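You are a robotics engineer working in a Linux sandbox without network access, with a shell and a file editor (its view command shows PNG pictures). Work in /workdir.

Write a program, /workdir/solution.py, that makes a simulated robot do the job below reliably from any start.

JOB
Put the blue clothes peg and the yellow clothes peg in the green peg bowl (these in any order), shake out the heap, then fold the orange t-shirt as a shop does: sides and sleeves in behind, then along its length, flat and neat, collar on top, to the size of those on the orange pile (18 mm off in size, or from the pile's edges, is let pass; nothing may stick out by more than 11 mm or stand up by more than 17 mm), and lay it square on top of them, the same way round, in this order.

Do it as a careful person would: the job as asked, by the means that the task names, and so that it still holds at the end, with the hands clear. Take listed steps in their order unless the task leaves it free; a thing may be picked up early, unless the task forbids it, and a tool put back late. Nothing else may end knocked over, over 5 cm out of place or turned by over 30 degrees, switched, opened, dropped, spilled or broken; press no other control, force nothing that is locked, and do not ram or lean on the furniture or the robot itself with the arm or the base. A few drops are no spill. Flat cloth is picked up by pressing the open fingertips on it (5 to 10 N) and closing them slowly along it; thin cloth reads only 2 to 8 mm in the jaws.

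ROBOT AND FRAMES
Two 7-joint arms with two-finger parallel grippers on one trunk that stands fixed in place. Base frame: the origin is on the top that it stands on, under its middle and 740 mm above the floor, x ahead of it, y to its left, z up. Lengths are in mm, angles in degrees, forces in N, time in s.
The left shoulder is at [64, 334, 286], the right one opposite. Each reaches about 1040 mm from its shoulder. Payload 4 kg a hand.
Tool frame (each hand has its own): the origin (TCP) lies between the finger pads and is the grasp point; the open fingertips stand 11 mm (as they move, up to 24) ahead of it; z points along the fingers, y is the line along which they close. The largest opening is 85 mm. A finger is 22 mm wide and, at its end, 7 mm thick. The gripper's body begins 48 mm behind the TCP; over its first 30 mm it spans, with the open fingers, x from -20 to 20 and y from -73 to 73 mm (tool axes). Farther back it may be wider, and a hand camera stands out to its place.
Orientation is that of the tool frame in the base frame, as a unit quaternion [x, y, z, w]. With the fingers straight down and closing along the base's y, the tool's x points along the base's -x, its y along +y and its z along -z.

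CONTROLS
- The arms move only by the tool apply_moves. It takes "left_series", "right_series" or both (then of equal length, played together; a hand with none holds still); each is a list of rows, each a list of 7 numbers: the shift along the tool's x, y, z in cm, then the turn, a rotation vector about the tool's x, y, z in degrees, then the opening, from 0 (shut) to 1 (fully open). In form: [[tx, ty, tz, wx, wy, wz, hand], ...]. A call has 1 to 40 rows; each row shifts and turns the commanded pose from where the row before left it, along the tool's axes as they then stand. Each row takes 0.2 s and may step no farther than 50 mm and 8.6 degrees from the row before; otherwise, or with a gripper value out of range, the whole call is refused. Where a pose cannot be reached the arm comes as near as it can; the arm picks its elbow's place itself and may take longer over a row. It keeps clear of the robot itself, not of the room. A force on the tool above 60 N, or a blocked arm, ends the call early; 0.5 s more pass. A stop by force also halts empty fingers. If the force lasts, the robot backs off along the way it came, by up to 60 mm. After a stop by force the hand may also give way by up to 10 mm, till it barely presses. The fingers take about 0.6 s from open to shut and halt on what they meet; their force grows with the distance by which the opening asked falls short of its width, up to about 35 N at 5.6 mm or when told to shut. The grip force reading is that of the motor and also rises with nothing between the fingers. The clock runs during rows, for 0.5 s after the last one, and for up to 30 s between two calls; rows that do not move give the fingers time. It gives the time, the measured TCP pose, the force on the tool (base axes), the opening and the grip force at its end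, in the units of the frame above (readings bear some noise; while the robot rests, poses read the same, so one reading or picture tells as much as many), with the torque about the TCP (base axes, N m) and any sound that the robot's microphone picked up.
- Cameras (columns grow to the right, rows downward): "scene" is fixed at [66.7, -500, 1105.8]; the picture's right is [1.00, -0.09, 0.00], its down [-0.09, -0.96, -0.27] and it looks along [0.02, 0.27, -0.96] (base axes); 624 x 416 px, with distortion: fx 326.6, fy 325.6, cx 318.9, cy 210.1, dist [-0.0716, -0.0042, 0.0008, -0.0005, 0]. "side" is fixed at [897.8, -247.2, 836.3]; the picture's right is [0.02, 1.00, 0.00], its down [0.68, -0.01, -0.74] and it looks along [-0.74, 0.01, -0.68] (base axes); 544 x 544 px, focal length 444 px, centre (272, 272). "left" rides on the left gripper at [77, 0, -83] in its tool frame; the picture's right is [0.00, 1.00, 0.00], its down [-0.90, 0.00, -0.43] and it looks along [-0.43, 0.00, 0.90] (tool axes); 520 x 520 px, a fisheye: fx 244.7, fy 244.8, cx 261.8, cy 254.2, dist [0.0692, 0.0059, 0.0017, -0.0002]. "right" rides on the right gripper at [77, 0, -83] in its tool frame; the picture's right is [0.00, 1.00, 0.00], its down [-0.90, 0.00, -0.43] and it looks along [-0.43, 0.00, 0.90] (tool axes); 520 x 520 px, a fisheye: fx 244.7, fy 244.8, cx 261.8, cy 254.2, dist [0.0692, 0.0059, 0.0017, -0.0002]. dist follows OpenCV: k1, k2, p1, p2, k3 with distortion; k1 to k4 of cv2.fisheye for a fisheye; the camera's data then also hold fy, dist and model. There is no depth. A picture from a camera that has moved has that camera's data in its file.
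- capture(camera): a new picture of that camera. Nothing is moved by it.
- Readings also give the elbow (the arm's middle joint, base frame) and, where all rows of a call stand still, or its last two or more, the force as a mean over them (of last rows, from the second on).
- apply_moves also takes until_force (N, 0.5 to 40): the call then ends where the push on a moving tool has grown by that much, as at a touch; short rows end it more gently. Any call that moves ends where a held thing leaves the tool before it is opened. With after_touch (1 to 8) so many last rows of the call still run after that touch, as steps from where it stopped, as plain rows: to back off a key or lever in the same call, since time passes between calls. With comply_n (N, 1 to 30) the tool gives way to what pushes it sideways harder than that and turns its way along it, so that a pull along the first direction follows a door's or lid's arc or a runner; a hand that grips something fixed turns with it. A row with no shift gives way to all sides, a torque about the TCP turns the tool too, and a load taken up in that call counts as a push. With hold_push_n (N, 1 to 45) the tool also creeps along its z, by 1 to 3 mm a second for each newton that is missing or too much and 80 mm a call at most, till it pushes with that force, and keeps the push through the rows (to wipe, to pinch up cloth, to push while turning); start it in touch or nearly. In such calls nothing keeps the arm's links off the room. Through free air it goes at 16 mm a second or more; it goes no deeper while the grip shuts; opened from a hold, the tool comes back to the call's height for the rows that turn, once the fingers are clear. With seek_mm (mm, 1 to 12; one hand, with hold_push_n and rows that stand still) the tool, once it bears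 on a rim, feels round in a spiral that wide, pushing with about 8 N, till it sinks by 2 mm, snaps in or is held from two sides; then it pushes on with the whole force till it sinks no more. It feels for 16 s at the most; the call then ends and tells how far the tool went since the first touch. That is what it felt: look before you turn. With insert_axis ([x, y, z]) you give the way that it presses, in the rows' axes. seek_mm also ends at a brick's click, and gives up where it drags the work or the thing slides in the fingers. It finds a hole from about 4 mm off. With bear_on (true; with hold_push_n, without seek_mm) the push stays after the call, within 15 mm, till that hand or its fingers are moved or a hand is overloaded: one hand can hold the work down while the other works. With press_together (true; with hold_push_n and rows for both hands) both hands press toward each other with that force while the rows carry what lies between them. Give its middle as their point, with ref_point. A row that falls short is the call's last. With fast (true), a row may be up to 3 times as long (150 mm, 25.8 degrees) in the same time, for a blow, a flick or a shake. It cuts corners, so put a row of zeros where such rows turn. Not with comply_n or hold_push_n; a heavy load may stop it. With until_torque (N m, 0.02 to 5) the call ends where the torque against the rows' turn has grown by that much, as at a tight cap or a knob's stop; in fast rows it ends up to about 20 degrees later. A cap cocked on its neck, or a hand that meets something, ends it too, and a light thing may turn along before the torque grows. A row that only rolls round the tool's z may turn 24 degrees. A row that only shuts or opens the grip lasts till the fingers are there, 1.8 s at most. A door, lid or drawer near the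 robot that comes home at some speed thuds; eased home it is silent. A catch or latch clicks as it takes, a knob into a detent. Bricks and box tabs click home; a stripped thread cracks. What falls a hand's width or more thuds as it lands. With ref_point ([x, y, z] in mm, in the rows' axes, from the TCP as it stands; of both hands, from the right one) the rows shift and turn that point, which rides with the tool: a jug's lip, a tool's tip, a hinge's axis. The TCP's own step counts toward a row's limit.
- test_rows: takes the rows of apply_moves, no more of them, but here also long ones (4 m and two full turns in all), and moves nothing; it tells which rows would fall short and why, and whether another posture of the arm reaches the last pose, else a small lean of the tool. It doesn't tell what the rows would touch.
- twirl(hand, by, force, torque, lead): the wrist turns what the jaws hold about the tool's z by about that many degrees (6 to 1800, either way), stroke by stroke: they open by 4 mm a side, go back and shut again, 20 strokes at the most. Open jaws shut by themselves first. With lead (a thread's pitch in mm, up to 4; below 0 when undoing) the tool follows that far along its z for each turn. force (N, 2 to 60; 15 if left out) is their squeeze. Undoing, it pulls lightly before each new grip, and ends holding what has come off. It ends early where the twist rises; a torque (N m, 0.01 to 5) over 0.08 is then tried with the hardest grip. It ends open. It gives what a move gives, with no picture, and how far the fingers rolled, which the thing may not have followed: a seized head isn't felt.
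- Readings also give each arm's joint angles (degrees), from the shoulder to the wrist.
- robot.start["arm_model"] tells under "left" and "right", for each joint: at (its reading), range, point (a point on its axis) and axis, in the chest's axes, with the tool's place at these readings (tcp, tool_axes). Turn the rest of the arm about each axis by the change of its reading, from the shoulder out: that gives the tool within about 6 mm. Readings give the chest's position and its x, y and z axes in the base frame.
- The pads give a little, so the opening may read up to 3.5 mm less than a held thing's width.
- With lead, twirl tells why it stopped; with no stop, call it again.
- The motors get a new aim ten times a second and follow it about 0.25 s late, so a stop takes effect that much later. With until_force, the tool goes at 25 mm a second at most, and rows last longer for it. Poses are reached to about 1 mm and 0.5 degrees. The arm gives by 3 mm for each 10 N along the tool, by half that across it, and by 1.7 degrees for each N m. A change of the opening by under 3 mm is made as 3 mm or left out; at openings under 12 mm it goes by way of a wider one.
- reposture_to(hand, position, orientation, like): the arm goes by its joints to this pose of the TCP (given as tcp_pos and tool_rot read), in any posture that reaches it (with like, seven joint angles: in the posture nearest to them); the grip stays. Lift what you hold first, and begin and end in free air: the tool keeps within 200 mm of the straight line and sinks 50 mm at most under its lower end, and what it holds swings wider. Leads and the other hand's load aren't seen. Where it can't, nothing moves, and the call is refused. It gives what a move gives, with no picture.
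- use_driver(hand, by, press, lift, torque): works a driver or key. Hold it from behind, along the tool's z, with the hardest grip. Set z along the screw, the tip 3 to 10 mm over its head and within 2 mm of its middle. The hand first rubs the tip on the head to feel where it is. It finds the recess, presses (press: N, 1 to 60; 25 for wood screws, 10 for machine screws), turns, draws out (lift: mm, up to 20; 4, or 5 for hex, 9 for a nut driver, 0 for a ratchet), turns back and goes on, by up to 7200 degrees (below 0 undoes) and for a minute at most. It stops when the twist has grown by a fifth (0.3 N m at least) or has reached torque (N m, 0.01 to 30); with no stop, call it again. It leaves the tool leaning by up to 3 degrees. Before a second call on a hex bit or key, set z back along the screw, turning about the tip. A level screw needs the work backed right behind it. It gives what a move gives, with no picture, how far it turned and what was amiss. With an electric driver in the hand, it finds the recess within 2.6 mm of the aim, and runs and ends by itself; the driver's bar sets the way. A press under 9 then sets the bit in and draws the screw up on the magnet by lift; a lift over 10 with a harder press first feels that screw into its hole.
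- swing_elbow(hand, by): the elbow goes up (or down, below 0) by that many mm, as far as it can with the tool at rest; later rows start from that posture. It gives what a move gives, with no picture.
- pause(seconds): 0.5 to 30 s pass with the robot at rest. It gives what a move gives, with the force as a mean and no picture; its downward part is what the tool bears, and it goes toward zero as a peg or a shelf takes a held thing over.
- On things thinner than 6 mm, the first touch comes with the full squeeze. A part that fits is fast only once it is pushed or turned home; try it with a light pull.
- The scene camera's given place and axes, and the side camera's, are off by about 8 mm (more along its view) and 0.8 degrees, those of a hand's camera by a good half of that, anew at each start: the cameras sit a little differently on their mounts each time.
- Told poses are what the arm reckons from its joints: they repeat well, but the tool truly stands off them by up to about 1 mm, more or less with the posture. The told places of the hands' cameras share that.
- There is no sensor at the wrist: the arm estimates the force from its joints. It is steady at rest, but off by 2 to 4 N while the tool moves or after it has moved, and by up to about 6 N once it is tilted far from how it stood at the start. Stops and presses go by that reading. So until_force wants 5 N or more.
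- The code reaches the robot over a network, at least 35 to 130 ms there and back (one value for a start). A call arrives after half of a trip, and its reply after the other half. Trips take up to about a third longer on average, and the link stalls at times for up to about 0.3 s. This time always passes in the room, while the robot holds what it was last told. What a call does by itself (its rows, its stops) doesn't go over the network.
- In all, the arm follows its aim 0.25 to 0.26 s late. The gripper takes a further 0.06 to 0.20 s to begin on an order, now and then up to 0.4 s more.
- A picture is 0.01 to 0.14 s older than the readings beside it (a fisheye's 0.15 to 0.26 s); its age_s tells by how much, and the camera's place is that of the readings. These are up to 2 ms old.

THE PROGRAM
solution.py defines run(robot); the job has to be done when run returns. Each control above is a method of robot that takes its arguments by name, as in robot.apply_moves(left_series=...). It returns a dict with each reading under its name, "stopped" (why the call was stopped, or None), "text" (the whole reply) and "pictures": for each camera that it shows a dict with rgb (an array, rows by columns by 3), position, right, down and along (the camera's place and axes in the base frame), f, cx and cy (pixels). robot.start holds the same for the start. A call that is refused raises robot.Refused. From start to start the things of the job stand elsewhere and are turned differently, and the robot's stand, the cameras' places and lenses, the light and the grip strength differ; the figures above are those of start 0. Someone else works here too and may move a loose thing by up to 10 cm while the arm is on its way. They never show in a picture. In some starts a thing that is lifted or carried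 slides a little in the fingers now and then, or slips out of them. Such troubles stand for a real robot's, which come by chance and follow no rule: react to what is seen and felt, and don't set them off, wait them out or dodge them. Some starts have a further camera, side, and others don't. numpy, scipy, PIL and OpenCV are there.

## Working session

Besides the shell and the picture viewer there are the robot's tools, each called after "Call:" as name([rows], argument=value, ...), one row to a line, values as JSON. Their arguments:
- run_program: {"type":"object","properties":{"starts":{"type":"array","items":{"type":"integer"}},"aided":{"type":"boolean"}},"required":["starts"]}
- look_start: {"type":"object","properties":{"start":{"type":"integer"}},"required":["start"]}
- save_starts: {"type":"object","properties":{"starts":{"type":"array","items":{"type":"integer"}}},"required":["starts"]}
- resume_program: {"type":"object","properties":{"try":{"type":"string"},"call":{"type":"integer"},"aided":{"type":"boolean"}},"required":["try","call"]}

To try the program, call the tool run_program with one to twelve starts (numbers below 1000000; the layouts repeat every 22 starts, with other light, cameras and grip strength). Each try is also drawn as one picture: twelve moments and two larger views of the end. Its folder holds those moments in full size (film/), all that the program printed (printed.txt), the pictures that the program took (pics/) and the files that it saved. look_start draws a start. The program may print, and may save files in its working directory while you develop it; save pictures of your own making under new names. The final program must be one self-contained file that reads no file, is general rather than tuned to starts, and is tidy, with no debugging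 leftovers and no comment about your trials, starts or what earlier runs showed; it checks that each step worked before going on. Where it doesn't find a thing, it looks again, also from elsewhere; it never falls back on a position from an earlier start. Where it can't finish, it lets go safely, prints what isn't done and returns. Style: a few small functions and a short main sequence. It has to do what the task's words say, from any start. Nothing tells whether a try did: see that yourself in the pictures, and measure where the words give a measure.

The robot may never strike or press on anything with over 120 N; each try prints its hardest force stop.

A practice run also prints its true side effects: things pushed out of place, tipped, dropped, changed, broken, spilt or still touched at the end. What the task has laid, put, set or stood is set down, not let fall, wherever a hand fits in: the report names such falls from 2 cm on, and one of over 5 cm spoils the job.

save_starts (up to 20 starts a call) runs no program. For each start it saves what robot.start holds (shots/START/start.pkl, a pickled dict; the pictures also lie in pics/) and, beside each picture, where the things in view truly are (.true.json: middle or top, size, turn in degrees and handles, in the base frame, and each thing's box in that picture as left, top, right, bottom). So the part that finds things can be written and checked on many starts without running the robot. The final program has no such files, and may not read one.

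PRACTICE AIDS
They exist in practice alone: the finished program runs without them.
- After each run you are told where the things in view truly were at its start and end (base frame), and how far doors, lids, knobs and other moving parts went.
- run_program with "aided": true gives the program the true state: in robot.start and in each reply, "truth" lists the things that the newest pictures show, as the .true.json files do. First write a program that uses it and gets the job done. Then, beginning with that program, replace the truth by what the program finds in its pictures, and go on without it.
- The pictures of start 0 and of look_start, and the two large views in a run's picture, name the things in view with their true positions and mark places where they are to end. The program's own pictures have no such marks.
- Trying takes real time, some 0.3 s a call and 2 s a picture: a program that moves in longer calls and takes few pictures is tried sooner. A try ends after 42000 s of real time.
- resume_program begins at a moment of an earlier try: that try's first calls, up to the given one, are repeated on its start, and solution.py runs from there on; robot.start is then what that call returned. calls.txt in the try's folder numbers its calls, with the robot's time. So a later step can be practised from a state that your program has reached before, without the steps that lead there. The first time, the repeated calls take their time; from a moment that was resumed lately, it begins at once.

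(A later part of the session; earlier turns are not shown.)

View /workdir/pics/t.png

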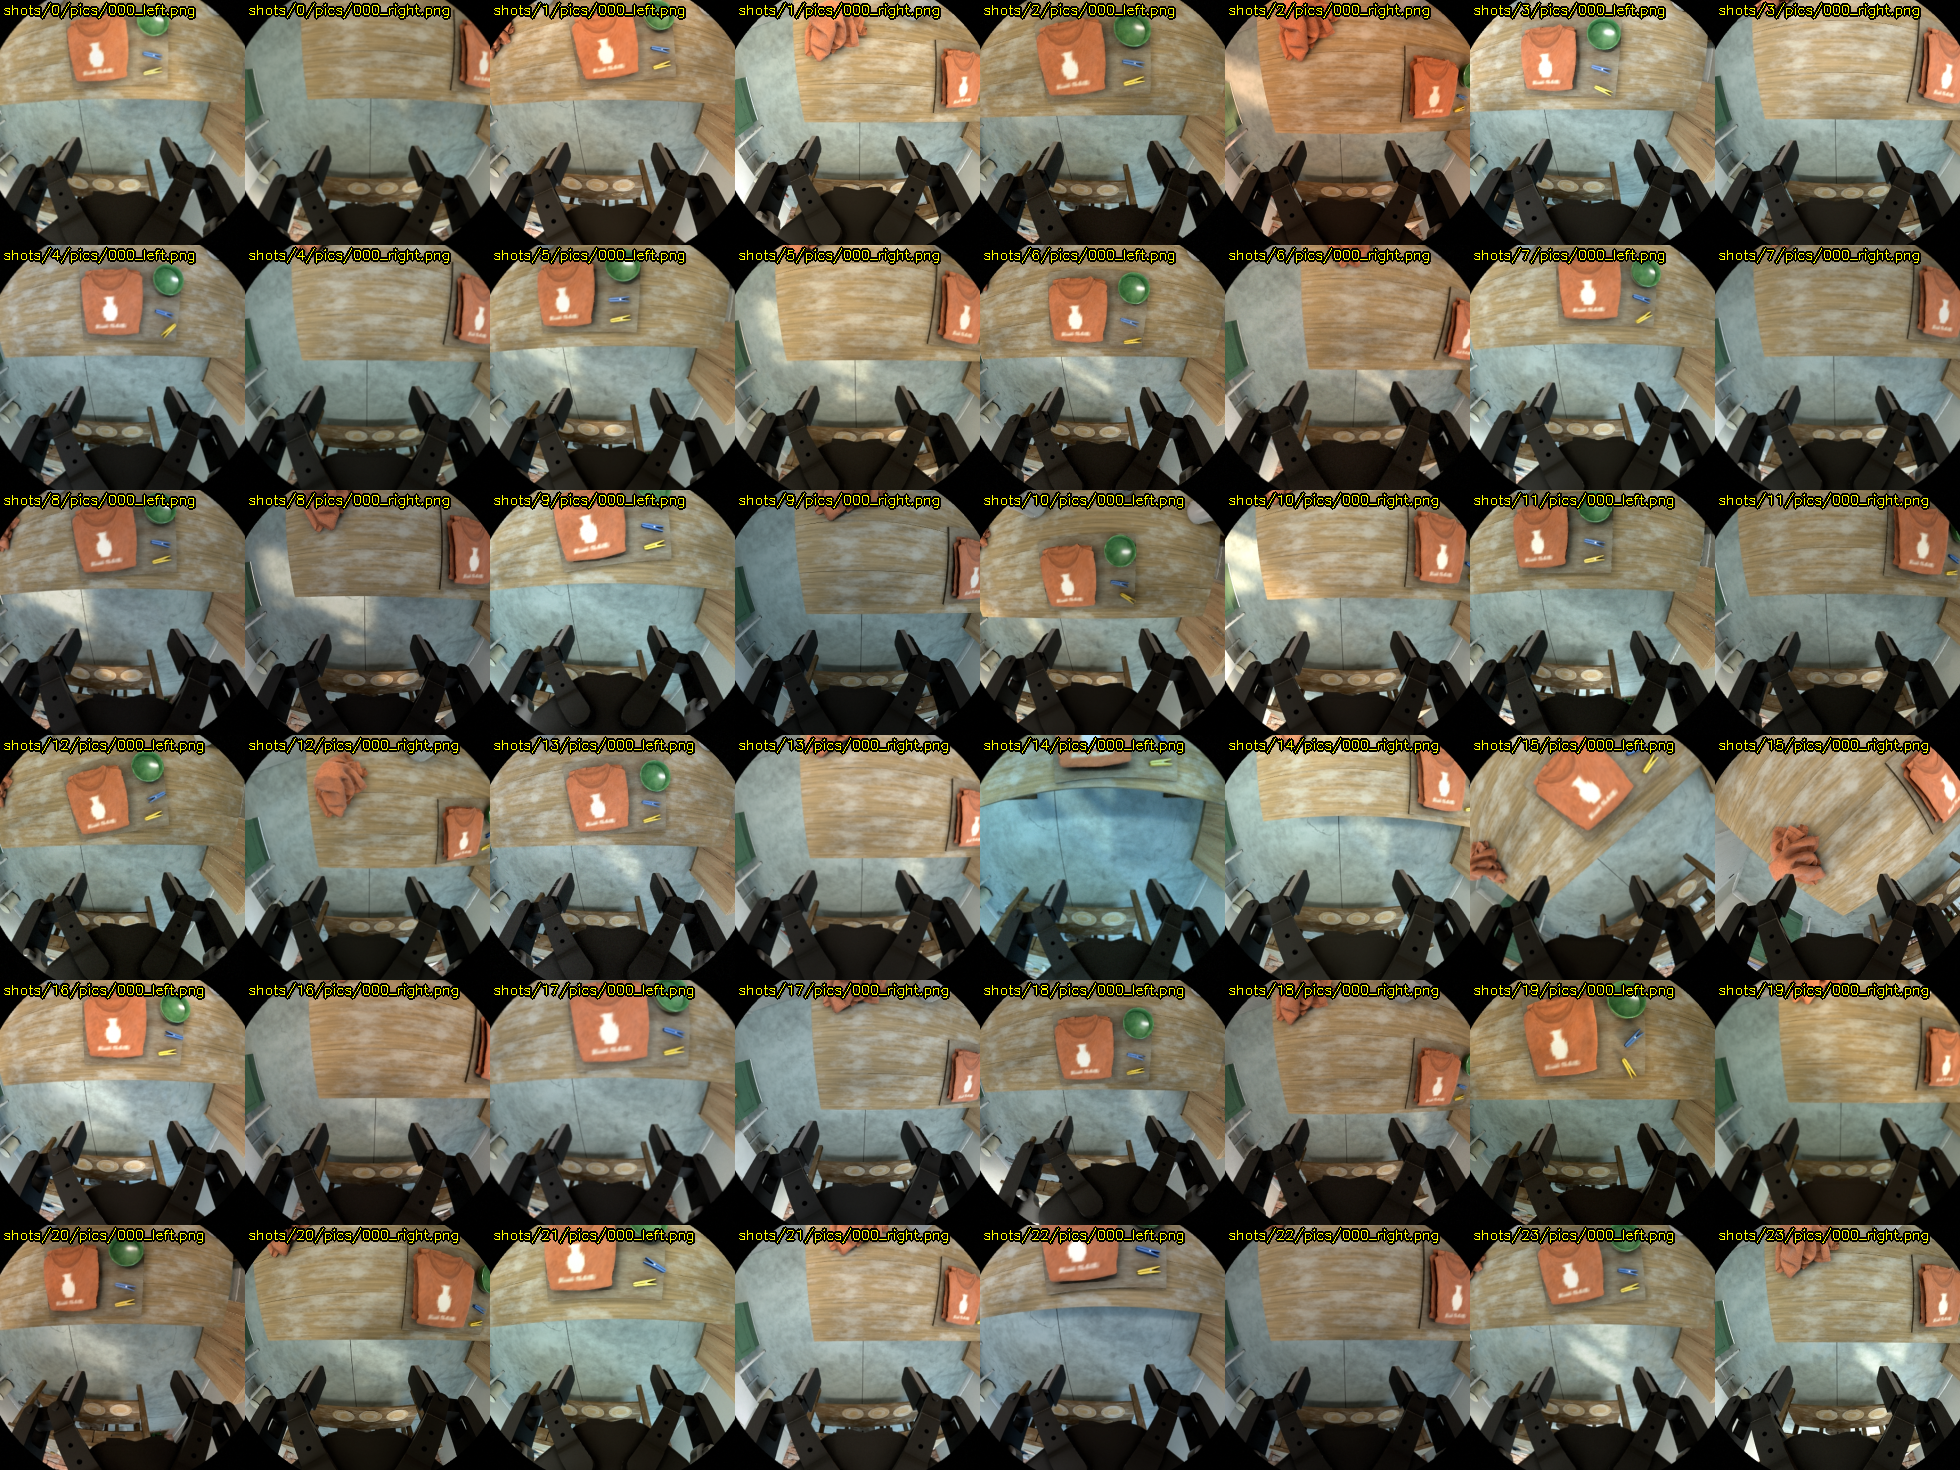

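```bash
cd /workdir; ls; ls dev src; cat src/a_motion.py src/b_rig.py
```

```text
__pycache__
cam.py
dev
k.py
mk.sh
mont.py
mx.sh
off.py
pics
py
runs
shots
show.sh
solution.py
src
start0
tr.py
tv.py
dev:
e1.py
e10.py
e11.py
e12.py
e2.py
e3.py
e4.py
e5.py
e6.py
e7.py
e8.py
e9.py
kin.py
lib0.py
model.py
spy.py
util.py

src:
a_motion.py
b_rig.py
from collections import namedtuple

import cv2
import numpy as np
from scipy import ndimage, optimize
from scipy.spatial.transform import Rotation

HANDS = ("left", "right")
OTHER = {"left": "right", "right": "left"}
SIDE = {"left": 1, "right": -1}
UP = np.array([0.0, 0.0, 1.0])
JAWS = 85.0


class Setback(Exception):
    """A step did not work out."""


# ---------------------------------------------------------------- geometry

def vec(*parts):
    return np.array(parts, float)


def unit(v):
    return np.asarray(v, float) / np.linalg.norm(v)


def at(point, z):
    return vec(point[0], point[1], z)


def heading(v):
    return np.degrees(np.arctan2(v[1], v[0]))


def toward(angle):
    return vec(np.cos(np.radians(angle)), np.sin(np.radians(angle)), 0)


def turn(axis, angle):
    return Rotation.from_rotvec(unit(axis) * np.radians(angle)).as_matrix()


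def aim(azimuth, elevation, roll=0.0):
    """Tool axes with the fingers pointing this way; without roll the camera is on top."""
    level = np.column_stack([UP, vec(0, -1, 0), vec(1, 0, 0)])
    return turn(UP, azimuth) @ turn(vec(0, -1, 0), elevation) @ level @ turn(UP, roll)


def tip_reach(opening):
    """How far the fingertips stand ahead of the TCP."""
    return np.interp(opening, [0, 25, 38, 51, 68, 85], [24.4, 24.1, 23.1, 21.2, 17.4, 11.4])


# ---------------------------------------------------------------- arms

Step = namedtuple("Step", "pos rot opening rows", defaults=(None, None, None, 1))


def filled(way, start):
    """The way with all that its steps leave out taken from the step before."""
    steps = [start]
    for step in way:
        steps.append(Step(*[old if new is None else new for old, new in zip(steps[-1], step)]))
    return steps[1:]


def sampled(way, parts=8):
    """Positions and axes at even parts of each leg of a way."""
    share = np.arange(1, parts + 1)[:, None] / parts
    pos, rot = [way[0].pos[None]], [way[0].rot[None]]
    for a, b in zip(way, way[1:]):
        pos.append(a.pos + share * (b.pos - a.pos))
        rot.append(a.rot @ Rotation.from_rotvec(share * Rotation.from_matrix(a.rot.T @ b.rot).as_rotvec()).as_matrix())
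    return np.concatenate(pos), np.concatenate(rot)


class Chain:
    """Kinematics of one arm, for many postures at once."""

    HAND_BALLS = np.array([[0, 0, -240], [0, 0, -170], [0, 0, -110], [0, 40, -65], [0, -40, -65],
                           [77, 0, -88], [55, 25, -165], [55, -25, -165]], float)
    RADII = np.array([48, 48, 48, 48, 44, 42, 42, 42, 42, 44, 42, 24, 24, 24, 24, 24], float)

    def __init__(self, model, chest):
        self.rest = np.radians(model["at"])
        self.low, self.high = np.radians(model["range"]).T
        self.points = np.array(model["point"]) + chest
        self.axes = np.array([unit(a) for a in model["axis"]])
        self.tcp = np.array(model["tcp"]) + chest
        self.tool = Rotation.from_matrix(np.array(model["tool_axes"]).T).as_matrix()
        self.cross = np.array([np.cross(np.eye(3), a) for a in self.axes])
        self.foot = at(self.points[0], 0)

    def place(self, q):
        """TCP, tool axes, joint points and joint axes."""
        change = (q - self.rest)[..., None, None]
        turns = np.eye(3) + np.sin(change) * self.cross + (1 - np.cos(change)) * (self.cross @ self.cross)
        rot, shift = np.eye(3)[None], np.zeros((len(q), 3))
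        points, axes = np.empty((2, len(q), 7, 3))
        for i in range(7):
            points[:, i], axes[:, i] = rot @ self.points[i] + shift, rot @ self.axes[i]
            rot = rot @ turns[:, i]
            shift = points[:, i] - rot @ self.points[i]
        return rot @ self.tcp + shift, rot @ self.tool, points, axes

    def solve(self, q, pos, rot, rounds):
        """Least joint motion to a pose, as the arm itself does it, and what is left over in mm."""
        for _ in range(rounds):
            tcp, tool, points, axes = self.place(q)
            miss = np.hstack([(pos - tcp) / 300, Rotation.from_matrix(rot @ tool.swapaxes(1, 2)).as_rotvec()])
            jac = np.concatenate([np.cross(axes, tcp[:, None] - points) / 300, axes], 2)
            step = (jac @ np.linalg.solve(jac.swapaxes(1, 2) @ jac + 5e-4 * np.eye(6), miss[..., None]))[..., 0]
            step /= np.maximum(1, 2 * np.abs(step).max(1, keepdims=True))
            q = np.clip(q + step, self.low, self.high)
        return q, 300 * np.linalg.norm(miss, axis=1)

    def balls(self, q):
        """Middles of the balls that cover the arm."""
        tcp, tool, points, _ = self.place(q)
        share = np.arange(1, 5)[:, None] / 4
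        links = [points[:, a, None] + share * (points[:, b, None] - points[:, a, None]) for a, b in ((1, 3), (3, 5))]
        return np.concatenate(links + [tcp[:, None] + self.HAND_BALLS @ tool.swapaxes(1, 2)], 1)

    def postures(self, pos, rot):
        """Postures with the elbow up that reach a pose."""
        bearing = np.radians(heading(pos - 310 * rot[:, 2] - self.foot)) * self.axes[0, 2]
        seeds = [[bearing + swing, 0.6, swing * 1.2, 1.6, twist, bend, roll]
                 for swing in (-0.7, -0.35, 0, 0.35, 0.7) for twist, bend in ((0, 0.9), (0, -0.9)) for roll in (-2, 0, 2)]
        q, miss = self.solve(np.array(seeds), pos, rot, 16)
        return q[miss < 1]


class Rig:
    """Both arms: readings, planning of postures and moves."""

    def __init__(self, robot):
        self.robot, self.state = robot, robot.start
        chest = vec(*robot.start["chest position"])
        self.chain = {h: Chain(robot.start["arm_model"][h], chest) for h in HANDS}
        self.asked = {h: self.opening(h) for h in HANDS}
        self.posts = {"mast": (vec(0, 0), 25, 2000), "mast foot": (vec(30, 0), 45, 110)}
        self.walls = []

    def pos(self, hand):
        return vec(*self.state[hand + "_tcp_pos"])

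    def rot(self, hand):
        return Rotation.from_quat(self.state[hand + "_tool_rot"]).as_matrix()

    def opening(self, hand):
        return self.state[hand + "_opening"]

    def force(self, hand):
        return vec(*self.state[hand + "_contact_force"])

    def joints(self, hand):
        return np.radians([self.state[hand + "_joint angles"]])

    def here(self, hand):
        return Step(self.pos(hand), self.rot(hand), self.asked[hand])

    def look(self, camera):
        return self.robot.capture(camera=camera)["pictures"][camera]

    def wait(self, seconds):
        self.state = self.robot.pause(seconds=seconds)

    def move(self, ways, pace=48.0, **options):
        """Plays the hands' ways together, leg by leg, at `pace` mm a row at most."""
        count = max(len(way) for way in ways.values())
        ways = {h: filled([Step()] + way + [Step()] * (count - len(way)), self.here(h)) for h, way in ways.items()}
        series = {h: [] for h in ways}
        for i in range(count):
            legs = {h: (w[i], w[i + 1], Rotation.from_matrix(w[i].rot.T @ w[i + 1].rot).as_rotvec()) for h, w in ways.items()}
            rows = int(np.ceil(max(max(np.linalg.norm(b.pos - a.pos) / pace, b.rows,
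                                       np.degrees(np.linalg.norm(spin)) / max(8.4, pace / 5.9)) for a, b, spin in legs.values())))
            for h, (a, b, spin) in legs.items():
                for k in range(rows):
                    axes = a.rot @ Rotation.from_rotvec(spin * k / rows).as_matrix()
                    opening = np.clip((a.opening + (b.opening - a.opening) * (k + 1) / rows) / JAWS, 0, 1)
                    series[h].append(np.r_[(b.pos - a.pos) @ axes / rows / 10, np.degrees(spin) / rows, opening].tolist())
        for first in range(0, len(series[h]), 40):
            part = {h: rows[first:first + 40] for h, rows in series.items()}
            fast = {"fast": True} if pace > 50 else {}
            self.state = self.robot.apply_moves(**{h + "_series": rows for h, rows in part.items()}, **options, **fast)
            self.asked.update({h: rows[-1][6] * JAWS for h, rows in part.items()})
            if self.state["stopped"]:
                return False
        return all(np.linalg.norm(self.pos(h) - way[-1].pos) < 15 for h, way in ways.items())

    def room(self, hand, q, others):
        """How well postures keep off joint limits and obstacles: below 0 they do not, 1 is ample."""
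        chain = self.chain[hand]
        balls = chain.balls(q)
        gaps = [balls[..., 2] + 12]
        for centre, radius, height in [*self.posts.values(), (self.chain[OTHER[hand]].foot[:2], 55, 335)]:
            gaps.append(np.hypot(np.maximum(np.linalg.norm(balls[..., :2] - centre, axis=2) - radius, 0),
                                 np.maximum(balls[..., 2] - height, 0)))
        own = np.hypot(np.linalg.norm(balls[..., :2] - chain.foot[:2], axis=2), np.maximum(balls[..., 2] - 286, 0)) - 52
        gaps.append(np.where(np.arange(len(Chain.RADII)) > 5, own, 999))
        gaps += [(balls - point) @ normal for point, normal in self.walls]
        if others is not None:
            gaps.append((np.linalg.norm(balls[:, :, None] - others, axis=3) - Chain.RADII).min(2))
        clear = (np.min(gaps, 0) - Chain.RADII).min(1)
        slack = np.degrees(np.minimum(q - chain.low, chain.high - q)) / vec(25, 15, 25, 8, 25, 12, 20)
        return np.minimum((clear - 10) / 40, slack.min(1) - 0.1), balls

    def trace(self, hand, q, ways, others=None):
        """Follows one way for each posture: the least room on it, the last postures and the balls all along."""
        cache = {id(way): way for way in ways}
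        cache = {key: sampled(way) for key, way in cache.items()}
        pos, rot = (np.stack([cache[id(way)][k] for way in ways], 1) for k in (0, 1))
        least, track = np.ones(len(q)), []
        for k in range(len(pos)):
            q, miss = self.chain[hand].solve(q, pos[k], rot[k], 3)
            room, balls = self.room(hand, q, None if others is None else others[min(k, len(others) - 1)])
            least = np.minimum(least, np.where(miss > 6, -miss / 20, room))
            track.append(balls)
        return least, q, np.stack(track, 1)

    def standing(self, hand):
        return self.chain[hand].balls(self.joints(hand))

    def plan(self, hand, ways, others=None):
        """The best of several ways (earlier ones are preferred) and the posture to begin it in."""
        starts = [self.chain[hand].postures(way[0].pos, way[0].rot) for way in ways]
        which = np.concatenate([np.full(len(q), i) for i, q in enumerate(starts)]).astype(int)
        if not len(which):
            return Plan(-99, ways[0], None, None)
        starts = np.concatenate(starts)
        room, ends, track = self.trace(hand, starts, [ways[i] for i in which], others)
        awkward = (np.abs(starts[:, 2]) + np.abs(ends[:, 2])) / 8 + np.abs(starts - self.joints(hand)).max(1) / 12
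        best = np.argmax(room + 2 * np.minimum(room, 0.25) - awkward - 0.4 * which / len(ways))
        return Plan(room[best], ways[which[best]], starts[best], track[best])

    def enter(self, hand, plan):
        """Brings the hand to the first pose of a plan: straight if that leaves it room, else by its joints."""
        first = plan.way[0]
        if plan.posture is None:
            raise Setback("a pose is out of reach")
        room, q, _ = self.trace(hand, self.joints(hand), [[self.here(hand), first]], self.standing(OTHER[hand]))
        rest = self.trace(hand, q, [plan.way])[0]
        if min(room[0], rest[0]) > min(plan.room, 0.6) - 0.1 and np.abs(q - plan.posture)[0, :3].max() < 0.6:
            self.move({hand: [first]})
        else:
            self.state = self.robot.reposture_to(hand=hand, position=first.pos.tolist(), like=np.degrees(plan.posture).tolist(),
                                                 orientation=Rotation.from_matrix(first.rot).as_quat().tolist())

    def ready(self, choices):
        """Picks for each hand one of its ways, to be played together, and goes to their beginnings."""
        plans = {}
        for hand, ways in choices.items():
            other = OTHER[hand]
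            others = plans[other].track if other in plans else None if other in choices else self.standing(other)
            plans[hand] = self.plan(hand, [filled(way, self.here(hand)) for way in ways], others)
        for hand, plan in plans.items():
            self.enter(hand, plan)
        return {hand: plan.way for hand, plan in plans.items()}


Plan = namedtuple("Plan", "room way posture track")
```

```bash
cd /workdir; cat dev/spy.py dev/util.py dev/e12.py; cat mx.sh show.sh py; cat cam.py tr.py off.py tv.py mont.py
```

```text
MODEL={'left': {'at': [46.03, 36.11, 3.66, 42.81, -2.17, 101.08, 136.5], 'range': [[-175.0, 175.0], [-126.0, 126.0], [-175.0, 175.0], [2.0, 145.0], [-175.0, 175.0], [-117.0, 117.0], [-175.0, 175.0]], 'point': [[60.0, 330.0, -128.3], [63.9, 333.7, 0.0], [154.5, 248.9, 170.0], [236.3, 155.0, 339.7], [380.3, 9.6, 379.7], [455.6, -62.0, 400.2], [455.6, -62.2, 232.7]], 'axis': [[0.0, 0.0, -1.0], [0.7197, 0.6943, 0.0], [0.4092, -0.4241, 0.8079], [0.6824, 0.7301, 0.0376], [0.7118, -0.6753, 0.193], [0.6882, 0.7255, 0.0004], [0.0009, -0.0003, -1.0]], 'slides': [False, False, False, False, False, False, False], 'tcp': [455.8, -62.2, 90.7], 'tool_axes': [[-1.0, -0.0002, -0.0009], [-0.0002, 1.0, -0.0003], [0.0009, -0.0003, -1.0]]}, 'right': {'at': [-4.93, 27.28, 40.69, 75.53, -17.42, 83.31, -135.69], 'range': [[-175.0, 175.0], [-126.0, 126.0], [-175.0, 175.0], [2.0, 145.0], [-175.0, 175.0], [-117.0, 117.0], [-175.0, 175.0]], 'point': [[60.0, -330.0, -128.3], [59.5, -335.4, 0.0], [155.0, -350.0, 187.0], [255.2, -353.8, 372.1], [407.3, -494.1, 346.4], [482.6, -567.6, 334.2], [482.8, -567.9, 166.8]], 'axis': [[0.0, 0.0, 1.0], [0.0859, 0.9963, 0.0], [-0.4566, 0.0394, -0.8888], [0.6425, 0.7057, -0.2988], [-0.71, 0.6948, 0.1144], [0.6993, 0.7148, -0.0014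], [-0.0006, 0.0025, 1.0]], 'slides': [False, False, False, False, False, False, False], 'tcp': [482.9, -568.2, 24.7], 'tool_axes': [[-1.0, 0.0011, -0.0006], [0.0011, 1.0, -0.0025], [0.0006, -0.0025, -1.0]]}}
import time, json, traceback
def log(*a):
    with open("log.txt","a") as f: print(*a,file=f)
def I(v): return np.round(np.asarray(v,float)).astype(int).tolist()
class Spy:
    def __init__(s,robot):
        s.r=robot; s.start=dict(robot.start); s.start.setdefault('arm_model',MODEL); s.Refused=robot.Refused; s.t0=time.time(); s.n=0; s.last=s.start; s.things={}; s.note(s.start)
    def note(s,r,quiet=False):
        for t in r.get('truth') or []:
            if t['name']=='folded orange t-shirt' and t['centre'][2]<30: continue
            s.things[t['name']]=t
            if t['name']=='orange t-shirt':
                line=f"      T {I(t['own_corners'])} neck {I(t['neck'])} open {t['lies_open']} top {t['top_z']} C{I(np.array(t['corners'])[:,:2])}".replace(', ',',')
                if line!=s.__dict__.get("line") and not quiet: log(line)
                s.line=line
    def __getattr__(s,name):
        def call(**kw):
            s.n+=1
            try: r=getattr(s.r,name)(**kw)
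            except s.Refused as e: log(s.n,name,'REFUSED',e); raise
            if name=='test_rows': return r
            r={**{k:v for k,v in s.last.items() if k not in('truth','arm_model')},**r}; s.last=r
            hs=[h for h in HANDS if h+'_series' in kw or kw.get('hand')==h]
            log(f"{s.n} [{r['clock']:.0f}|{time.time()-s.t0:.0f}] {name[:5]} {kw.get('camera','')}",(r['stopped'] or '')[:90],*[f"{h[0].upper()}{I(r[h+'_tcp_pos'])} o{r[h+'_opening']} F{I(r[h+'_contact_force'])} q{I(r[h+'_joint angles'])}".replace(', ',',') for h in hs])
            s.note(r,name=="capture")
            with open('texts.txt','a') as f: print(s.n,name,[l for l in r.get('text','').split('\n') if not l.startswith(('left_','right_','chest','clock'))],file=f)
            if name=='capture':
                with open('caps.jsonl','a') as f: print(json.dumps({'n':s.n,'camera':kw['camera'],**{k:v for k,v in r.items() if k not in('pictures','text')}},default=lambda o:np.asarray(o).tolist()),file=f)
            return r
        return call
_plan=Rig.plan
def plan_logged(self,hand,ways,*a,**k):
    t=time.process_time(); p=_plan(self,hand,ways,*a,**k)
    log('   plan',hand,'room %.2f'%p.room,'way',[i for i,w in enumerate(ways) if w is p.way],'of',len(ways),'cpu %.2f'%(time.process_time()-t)); return p
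Rig.plan=plan_logged
def begin(robot):
    spy=Spy(robot); rig=Rig(spy)
    for h in HANDS:
        if rig.opening(h)<16: rig.asked[h]=0.
    return rig,spy
SPLAY=0

def truth(spy): 
    t=spy.things['orange t-shirt']; return np.array(t['own_corners']),vec(*t['neck'])
def upright(close,lean=None,tilt=0):
    """fingers down, closing along heading `close`; the wrist leans toward heading `lean`"""
    R=aim(close+90,-90)
    return R if not tilt else turn(toward(lean+90),tilt)@R
def xpinch(rig,targets,opening=50,push=7):
    ch={}
    for h,(p,Rs) in targets.items():
        ch[h]=[[Step(at(p,90)-R[:,2]*tip_reach(opening),R,opening),Step(at(p,3+11*abs(R[2,0]))-R[:,2]*tip_reach(opening))] for R in Rs]
    w=rig.ready(ch); rig.move({h:v[1:] for h,v in w.items()})
    rig.move({h:[Step(rows=3),Step(opening=0,rows=8),Step(rows=2)] for h in w},hold_push_n=push)
def view(rig,hand,p,z=380):
    a=heading(vec(*p[:2],0)-rig.chain[hand].foot)
    rig.ready({hand:[[Step(at(p,z)+toward(a)*80,aim(a,-80),85)]]})
    return rig.look(hand)
def tip(p,z,R,o=0): return at(p,z)-R[:,2]*tip_reach(o)
def views(rig):
    rig.move({'left':[Step(vec(330,-30,380),aim(-70,-85),85)],'right':[Step(vec(400,-300,380),aim(30,-85),85)]})
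    rig.look('side');rig.look('left');rig.look('right')
def qpinch(rig,P,Rs,o=40,z=-0.5):
    rig.move({h:[Step(tip(P[h],60,Rs[h],o),Rs[h],o),Step(tip(P[h],z+9,Rs[h],o)),Step(tip(P[h],z,Rs[h],o),rows=2),Step(rows=1),Step(tip(P[h],z,Rs[h],0),opening=0,rows=4),Step(rows=1)] for h in P})
def pair(c,z,az,half,tilt=0,o=0):
    """hands on the fold line; az = direction in which the fold leads"""
    out={}
    for h in HANDS:
        R=turn(toward(az+90),tilt)@aim(az+90,-90)
        out[h]=Step(tip(vec(*c,0)+SIDE[h]*half*toward(az+90),z,R,o),R,o)
    return out
def ways(*ps): return {h:[p[h] for p in ps] for h in HANDS}
def looks(rig): rig.look('side');rig.look('left');rig.look('right')
def tuck(rig,P,Rs,s,H=175,o=40,rows=1):
    z=0.5
    rig.move({h:[Step(tip(P[h],60,Rs[h],o),Rs[h],o),Step(tip(P[h],z+9,Rs[h],o)),Step(tip(P[h],z,Rs[h],o),rows=2)] for h in P})
    rig.move({h:[Step(tip(P[h],z+1,Rs[h],0),opening=0,rows=rows)] for h in P})
    rig.move({h:[Step(tip(vec(*P[h])+(s*(H-10),SIDE[h]*2),H,Rs[h])),Step(tip(vec(*P[h])+(0,SIDE[h]*2),25,Rs[h])),Step(tip(vec(*P[h])+(-s*12,SIDE[h]*2),7,Rs[h]),rows=2)] for h in HANDS},pace=40)
    rig.move({h:[Step(tip(vec(*P[h])+(-s*20,0),14,Rs[h]),opening=36,rows=2),Step(tip(vec(*P[h])+(-s*25,0),60,Rs[h]),rows=2)] for h in HANDS})
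def ppinch(rig,P,Rs,o=36,z=0.5,push=None):
    zz={h:z+11*abs(Rs[h][2,0]) for h in P}
    rig.move({h:[Step(tip(P[h],z+60,Rs[h],o),Rs[h],o),Step(tip(P[h],zz[h]+9,Rs[h],o)),Step(tip(P[h],zz[h],Rs[h],o),rows=2)] for h in P})
    if push: rig.move({h:[Step(rows=1),Step(opening=0)] for h in P},hold_push_n=push)
    else: rig.move({h:[Step(tip(P[h],zz[h]+1,Rs[h],0),opening=0),Step(rows=2)] for h in P})
def over(rig,P,Q,R0,R1,zend=14,flat=0.9,pace=40):
    W={}
    for h in P:
        p,q=vec(*P[h],0),vec(*Q[h],0); r=np.linalg.norm(q-p)/2
        spin=Rotation.from_matrix(R0[h].T@R1[h]).as_rotvec(); W[h]=[]
        for a in (45,90,135,180):
            R=R0[h]@Rotation.from_rotvec(spin*a/180).as_matrix(); c,s=toward(a)[:2]
            W[h].append(Step(tip((p+q)/2+(p-q)/2*c,flat*r*s+zend*a/180,R),R))
    rig.move(W,pace=pace)
    W={}
    for h in P:
        q=vec(*Q[h],0); d=unit(q-vec(*P[h],0))
        W[h]=[Step(tip(q+d*14,zend+4,R1[h]),opening=30,rows=3),Step(tip(q+d*35,zend+15,R1[h]),rows=2),Step(tip(q+d*45,zend+70,R1[h]),rows=2)]
    rig.move(W)
def bar(c,z,az,half,tilt=0,o=0,rows=1):
    return (c,z,az,half,tilt,o,rows)
def barway(bars,side,roll):
    out=[]
    for c,z,az,half,tilt,o,rows in bars:
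        R=turn(toward(az+90),tilt)@turn(toward(az),-side*SPLAY)@aim(az+90,-90,roll)
        out.append(Step(tip(vec(*c,0)+side*half*toward(az+90),z,R,o),R,o,rows))
    return out
def both(rig,bars):
    best=None
    for s in (1,-1):
        ch={h:[barway(bars,s*SIDE[h],r) for r in ((0,180) if not SPLAY else (0 if s*SIDE[h]>0 else 180,))] for h in HANDS}
        a=rig.plan('left',ch['left']); b=rig.plan('right',ch['right'],a.track)
        if best is None or min(a.room,b.room)>best[0]: best=(min(a.room,b.room),{'left':a,'right':b})
    if best[0]<-.5: raise Setback('no room')
    for h,p in best[1].items(): rig.enter(h,p)
    return {h:p.way for h,p in best[1].items()}
def barpinch(rig,c,az,H,rest,o=40,z=1,push=None,tilt=0):
    B=[bar(c,z+70,az,H,tilt,o),bar(c,z+11,az,H,tilt,o),bar(c,z,az,H,tilt,o,2),bar(c,z+1,az,H,tilt)]
    w=both(rig,B+rest)
    rig.move({h:w[h][1:3] for h in w})
    if push: rig.move({h:[Step(rows=1),Step(opening=0)] for h in w},hold_push_n=push)
    else: rig.move({h:w[h][3:4]+[Step(rows=2)] for h in w})
    return {h:w[h][4:] for h in w}
def play(rig,w,a,b=None,**k): rig.move({h:w[h][a:b] for h in w},**k)
def pose(rig,bars,splay,pace=40):
    global SPLAY
    SPLAY=splay
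    rig.move({'left':barway(bars,1,0),'right':barway(bars,-1,180)},pace=pace)
def run(robot):
    rig,spy=begin(robot)
    az=-93;H=65;S=20
    pose(rig,[bar((358,-128),90,az,H)],S)
    pose(rig,[bar((370,-110),250,-85,H),bar((340,50),310,-40,H,5),bar((235,219),290,1,H,20)],S);looks(rig)
    pose(rig,[bar((228,219),265,1,H,20),bar((385,221),125,1,H,20)],S,30)
    pose(rig,[bar((428,222),85,1,H,20),bar((446,222),68,1,H,20)],4,30)
    pose(rig,[bar((452,222),70,1,H,20,36,2),bar((470,222),120,1,H,15,40,3),bar((370,222),300,1,H,5,60,3)],4);looks(rig)
#!/bin/bash
cd /workdir; cat src/*.py dev/spy.py dev/util.py dev/$1.py > solution.py; python3 -m py_compile solution.py; date
#!/bin/bash
cd /workdir; date; R=$(ls -d runs/$1* | head -1)
cat $R/log.txt | cut -c1-260 | uniq | tail -${5:-60}
tail -1 $R/calls.txt
python3 mont.py pics/t.png ${2:-4} ${3:-480} $(ls $R/pics/*.png | grep -v /000_ | tail -${4:-12})
#!/bin/bash
cd /workdir; PYTHONPATH=$PYTHONPATH:/workdir exec python3 "$@"
import numpy as np, cv2, json, pickle
def load(png):
    d=json.load(open(png[:-4]+'.json'))
    for k in ('position','right','down','along'): d[k]=np.array(d[k],float)
    d['rgb']=cv2.imread(png)[:,:,::-1].copy()
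    return d
def project(p,P):
    P=np.asarray(P,float); v=P-p['position']
    x,y,z=v@p['right'],v@p['down'],v@p['along']
    k=p.get('dist'); fy=p.get('fy',p['f'])
    if p.get('model')=='fisheye':
        r=np.hypot(x,y)+1e-9; t=np.arctan2(r,z); t2=t*t
        s=t*(1+t2*(k[0]+t2*(k[1]+t2*(k[2]+t2*k[3]))))/r
        a,b=x*s,y*s; ok=t<1.15
    else:
        ok=z>1; z=np.maximum(z,1); a,b=x/z,y/z; r2=a*a+b*b; ok=ok&(r2<2.2)
        if k is not None:
            s=1+r2*(k[0]+r2*(k[1]+r2*k[4]))
            a,b=a*s+2*k[2]*a*b+k[3]*(r2+2*a*a),b*s+k[2]*(r2+2*b*b)+2*k[3]*a*b
    u,w=p['cx']+p['f']*a,p['cy']+fy*b
    return np.stack([np.where(ok,u,-1e4),np.where(ok,w,-1e4)],-1)
def top(p,x0=-450,x1=950,y0=-1000,y1=700,res=2.,z=0):
    # rows: x falling, cols: y falling
    X,Y=np.meshgrid(np.arange(x1,x0,-res),np.arange(y1,y0,-res),indexing='ij')
    uv=project(p,np.stack([X,Y,np.full_like(X,z)],-1)).astype(np.float32)
    return cv2.remap(p['rgb'],uv[...,0],uv[...,1],cv2.INTER_CUBIC)
def grid(im,x0=-450,x1=950,y0=-1000,y1=700,res=2.,step=100):
    im=im[:,:,::-1].copy(); o=im.copy()
    for x in range(int(np.ceil(x0/step))*step,int(x1)+1,step):
        r=int((x1-x)/res); cv2.line(o,(0,r),(im.shape[1],r),(255,255,0),1)
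    for y in range(int(np.ceil(y0/step))*step,int(y1)+1,step):
        c=int((y1-y)/res); cv2.line(o,(c,0),(c,im.shape[0]),(255,255,0),1)
    im=cv2.addWeighted(im,.75,o,.25,0)
    for x in range(int(np.ceil(x0/step))*step,int(x1)+1,step): cv2.putText(im,str(x),(2,int((x1-x)/res)),0,.35,(0,255,255),1)
    for y in range(int(np.ceil(y0/step))*step,int(y1)+1,step): cv2.putText(im,str(y),(int((y1-y)/res),im.shape[0]-4),0,.35,(0,255,255),1)
    return im
import glob,json,numpy as np
def things(n):
    T={}
    for f in glob.glob(f'/workdir/shots/{n}/pics/*true.json'):
        for t in json.load(open(f))['things']:
            if t['name'].startswith('folded') and t['centre'][2]<30: continue
            T[t['name']]=t
    return T
import pickle,glob,time
for f in sorted(glob.glob('/workdir/src/*.py')): exec(open(f).read())
class Fake:
    Refused=KeyError
    def __init__(s,n=0): s.start=pickle.load(open(f'/workdir/shots/{n}/start.pkl','rb'))
def I(v): return np.round(np.asarray(v,float)).astype(int).tolist()
import sys
from cam import *
from mont import mont
x0,x1,y0,y1,res=map(float,sys.argv[1:6])
ims=[grid(top(load(f),x0,x1,y0,y1,res,4),x0,x1,y0,y1,res,50) for f in sys.argv[7:]]
mont(ims,int(sys.argv[6]),'pics/t.png',None,sys.argv[7:])
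import cv2, numpy as np, sys
def mont(files, cols, out, w=None, labels=None):
    ims=[]
    for i,f in enumerate(files):
        im=cv2.imread(f) if isinstance(f,str) else f
        if im is None: continue
        if w: im=cv2.resize(im,(w,int(im.shape[0]*w/im.shape[1])),interpolation=cv2.INTER_AREA if w<im.shape[1] else cv2.INTER_CUBIC)
        im=im.copy()
        lab=labels[i] if labels else (f if isinstance(f,str) else str(i))
        cv2.putText(im,str(lab)[-34:],(3,14),0,0.45,(0,0,0),3);cv2.putText(im,str(lab)[-34:],(3,14),0,0.45,(0,255,255),1)
        ims.append(im)
    H=max(i.shape[0] for i in ims);W=max(i.shape[1] for i in ims)
    rows=(len(ims)+cols-1)//cols
    o=np.zeros((H*rows,W*cols,3),np.uint8)
    for i,im in enumerate(ims): o[i//cols*H:i//cols*H+im.shape[0],i%cols*W:i%cols*W+im.shape[1]]=im
    cv2.imwrite(out,o)
if __name__=='__main__':
    mont(sys.argv[4:],int(sys.argv[2]),sys.argv[1],int(sys.argv[3]) or None)
```

```bash
cd /workdir; ls shots shots/0 shots/0/pics; cat shots/0/pics/000_scene.true.json | head -c 5000; echo; cat shots/0/pics/000_left.json; ls runs; ./py mont.py pics/t.png 2 800 shots/0/pics/000_scene.png shots/0/pics/000_side.png shots/0/pics/000_left.png shots/0/pics/000_right.png
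```

```text
shots:
0
1
10
11
12
13
14
15
16
17
18
19
2
20
21
22
23
3
4
44
5
6
7
8
9

shots/0:
pics
start.pkl

shots/0/pics:
000_left.json
000_left.png
000_left.true.json
000_right.json
000_right.png
000_right.true.json
000_scene.json
000_scene.png
000_scene.true.json
000_side.json
000_side.png
000_side.true.json
{"time_s": 0.0, "things": [{"name": "blue clothes peg", "centre": [331.0, 47.0, 20.0], "size": [72.0, 18.0, 15.0], "yaw": 81.0, "tilt": 0, "foot_top_z": [12.0, 27.0], "box": [377, 125, 383, 145]}, {"name": "green peg bowl", "centre": [211.0, 41.0, 32.0], "size": [110.0, 110.0, 41.0], "yaw": 93.0, "tilt": 0, "foot_top_z": [12.0, 53.0], "box": [333, 122, 364, 152]}, {"name": "yellow clothes peg", "centre": [391.0, 51.0, 20.0], "size": [72.0, 18.0, 15.0], "yaw": 105.0, "tilt": 0, "foot_top_z": [12.0, 27.0], "box": [389, 124, 401, 143]}, {"name": "orange t-shirt", "centre": [16.0, -687.0, 35.0], "corners": [[123.0, -756.0, 3.0], [4.0, -573.0, 11.0], [-95.0, -629.0, 2.0], [-7.0, -776.0, 12.0]], "top_z": 131.0, "own_corners": [[95.0, -693.0, 2.0], [18.0, -711.0, 2.0], [0.0, -587.0, 1.0], [75.0, -760.0, 3.0]], "lies_open": 0.18, "neck": [-77.0, -634.0, 2.0], "box": [277, 321, 352, 388]}, {"name": "folded orange t-shirt", "centre": [308.0, -146.0, 43.0], "size": [215.0, 244.0, 21.0], "yaw": 94.0, "tilt": 0, "foot_top_z": [33.0, 53.0], "box": [347, 153, 413, 193]}, {"name": "folded orange t-shirt", "centre": [302.0, -153.0, 22.0], "size": [215.0, 244.0, 21.0], "yaw": 92.0, "tilt": 0, "foot_top_z": [12.0, 33.0], "box": [345, 168, 351, 194]}, {"name": "shirt board", "centre": [298.0, -80.0, 6.0], "size": [380.0, 300.0, 12.0], "yaw": 93.0, "tilt": 0, "foot_top_z": [0.0, 12.0], "box": [327, 117, 416, 200]}]}
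{"position": [378.3, -62.7, 459.7], "right": [0.0011, 1.0, 0.0], "down": [0.9026, -0.001, 0.4306], "along": [0.4306, -0.0005, -0.9026], "f": 244.7, "cx": 261.8, "cy": 254.2, "fy": 244.8, "dist": [0.0692, 0.0059, 0.0017, -0.0002], "model": "fisheye", "age_s": 0.236}003_start0
004_start0
004_start1
004_start2
004_start3
005_start0
005_start1
005_start2
005_start3
005_start4
005_start5
005_start6
005_start7
006_start0
006_start2
006_start3
007_start2
008_start2
009_start2
010_start0
011_start2
012_start2
013_start2
014_start2
015_start2
016_start2
017_start2
018_start2
019_start2
020_start2
021_start2
022_start2
023_start2
024_start2
025_start2
026_start2
027_start2
028_start2
029_start2
030_start2
031_start2
032_start2
033_start2
034_start2
035_start2
```

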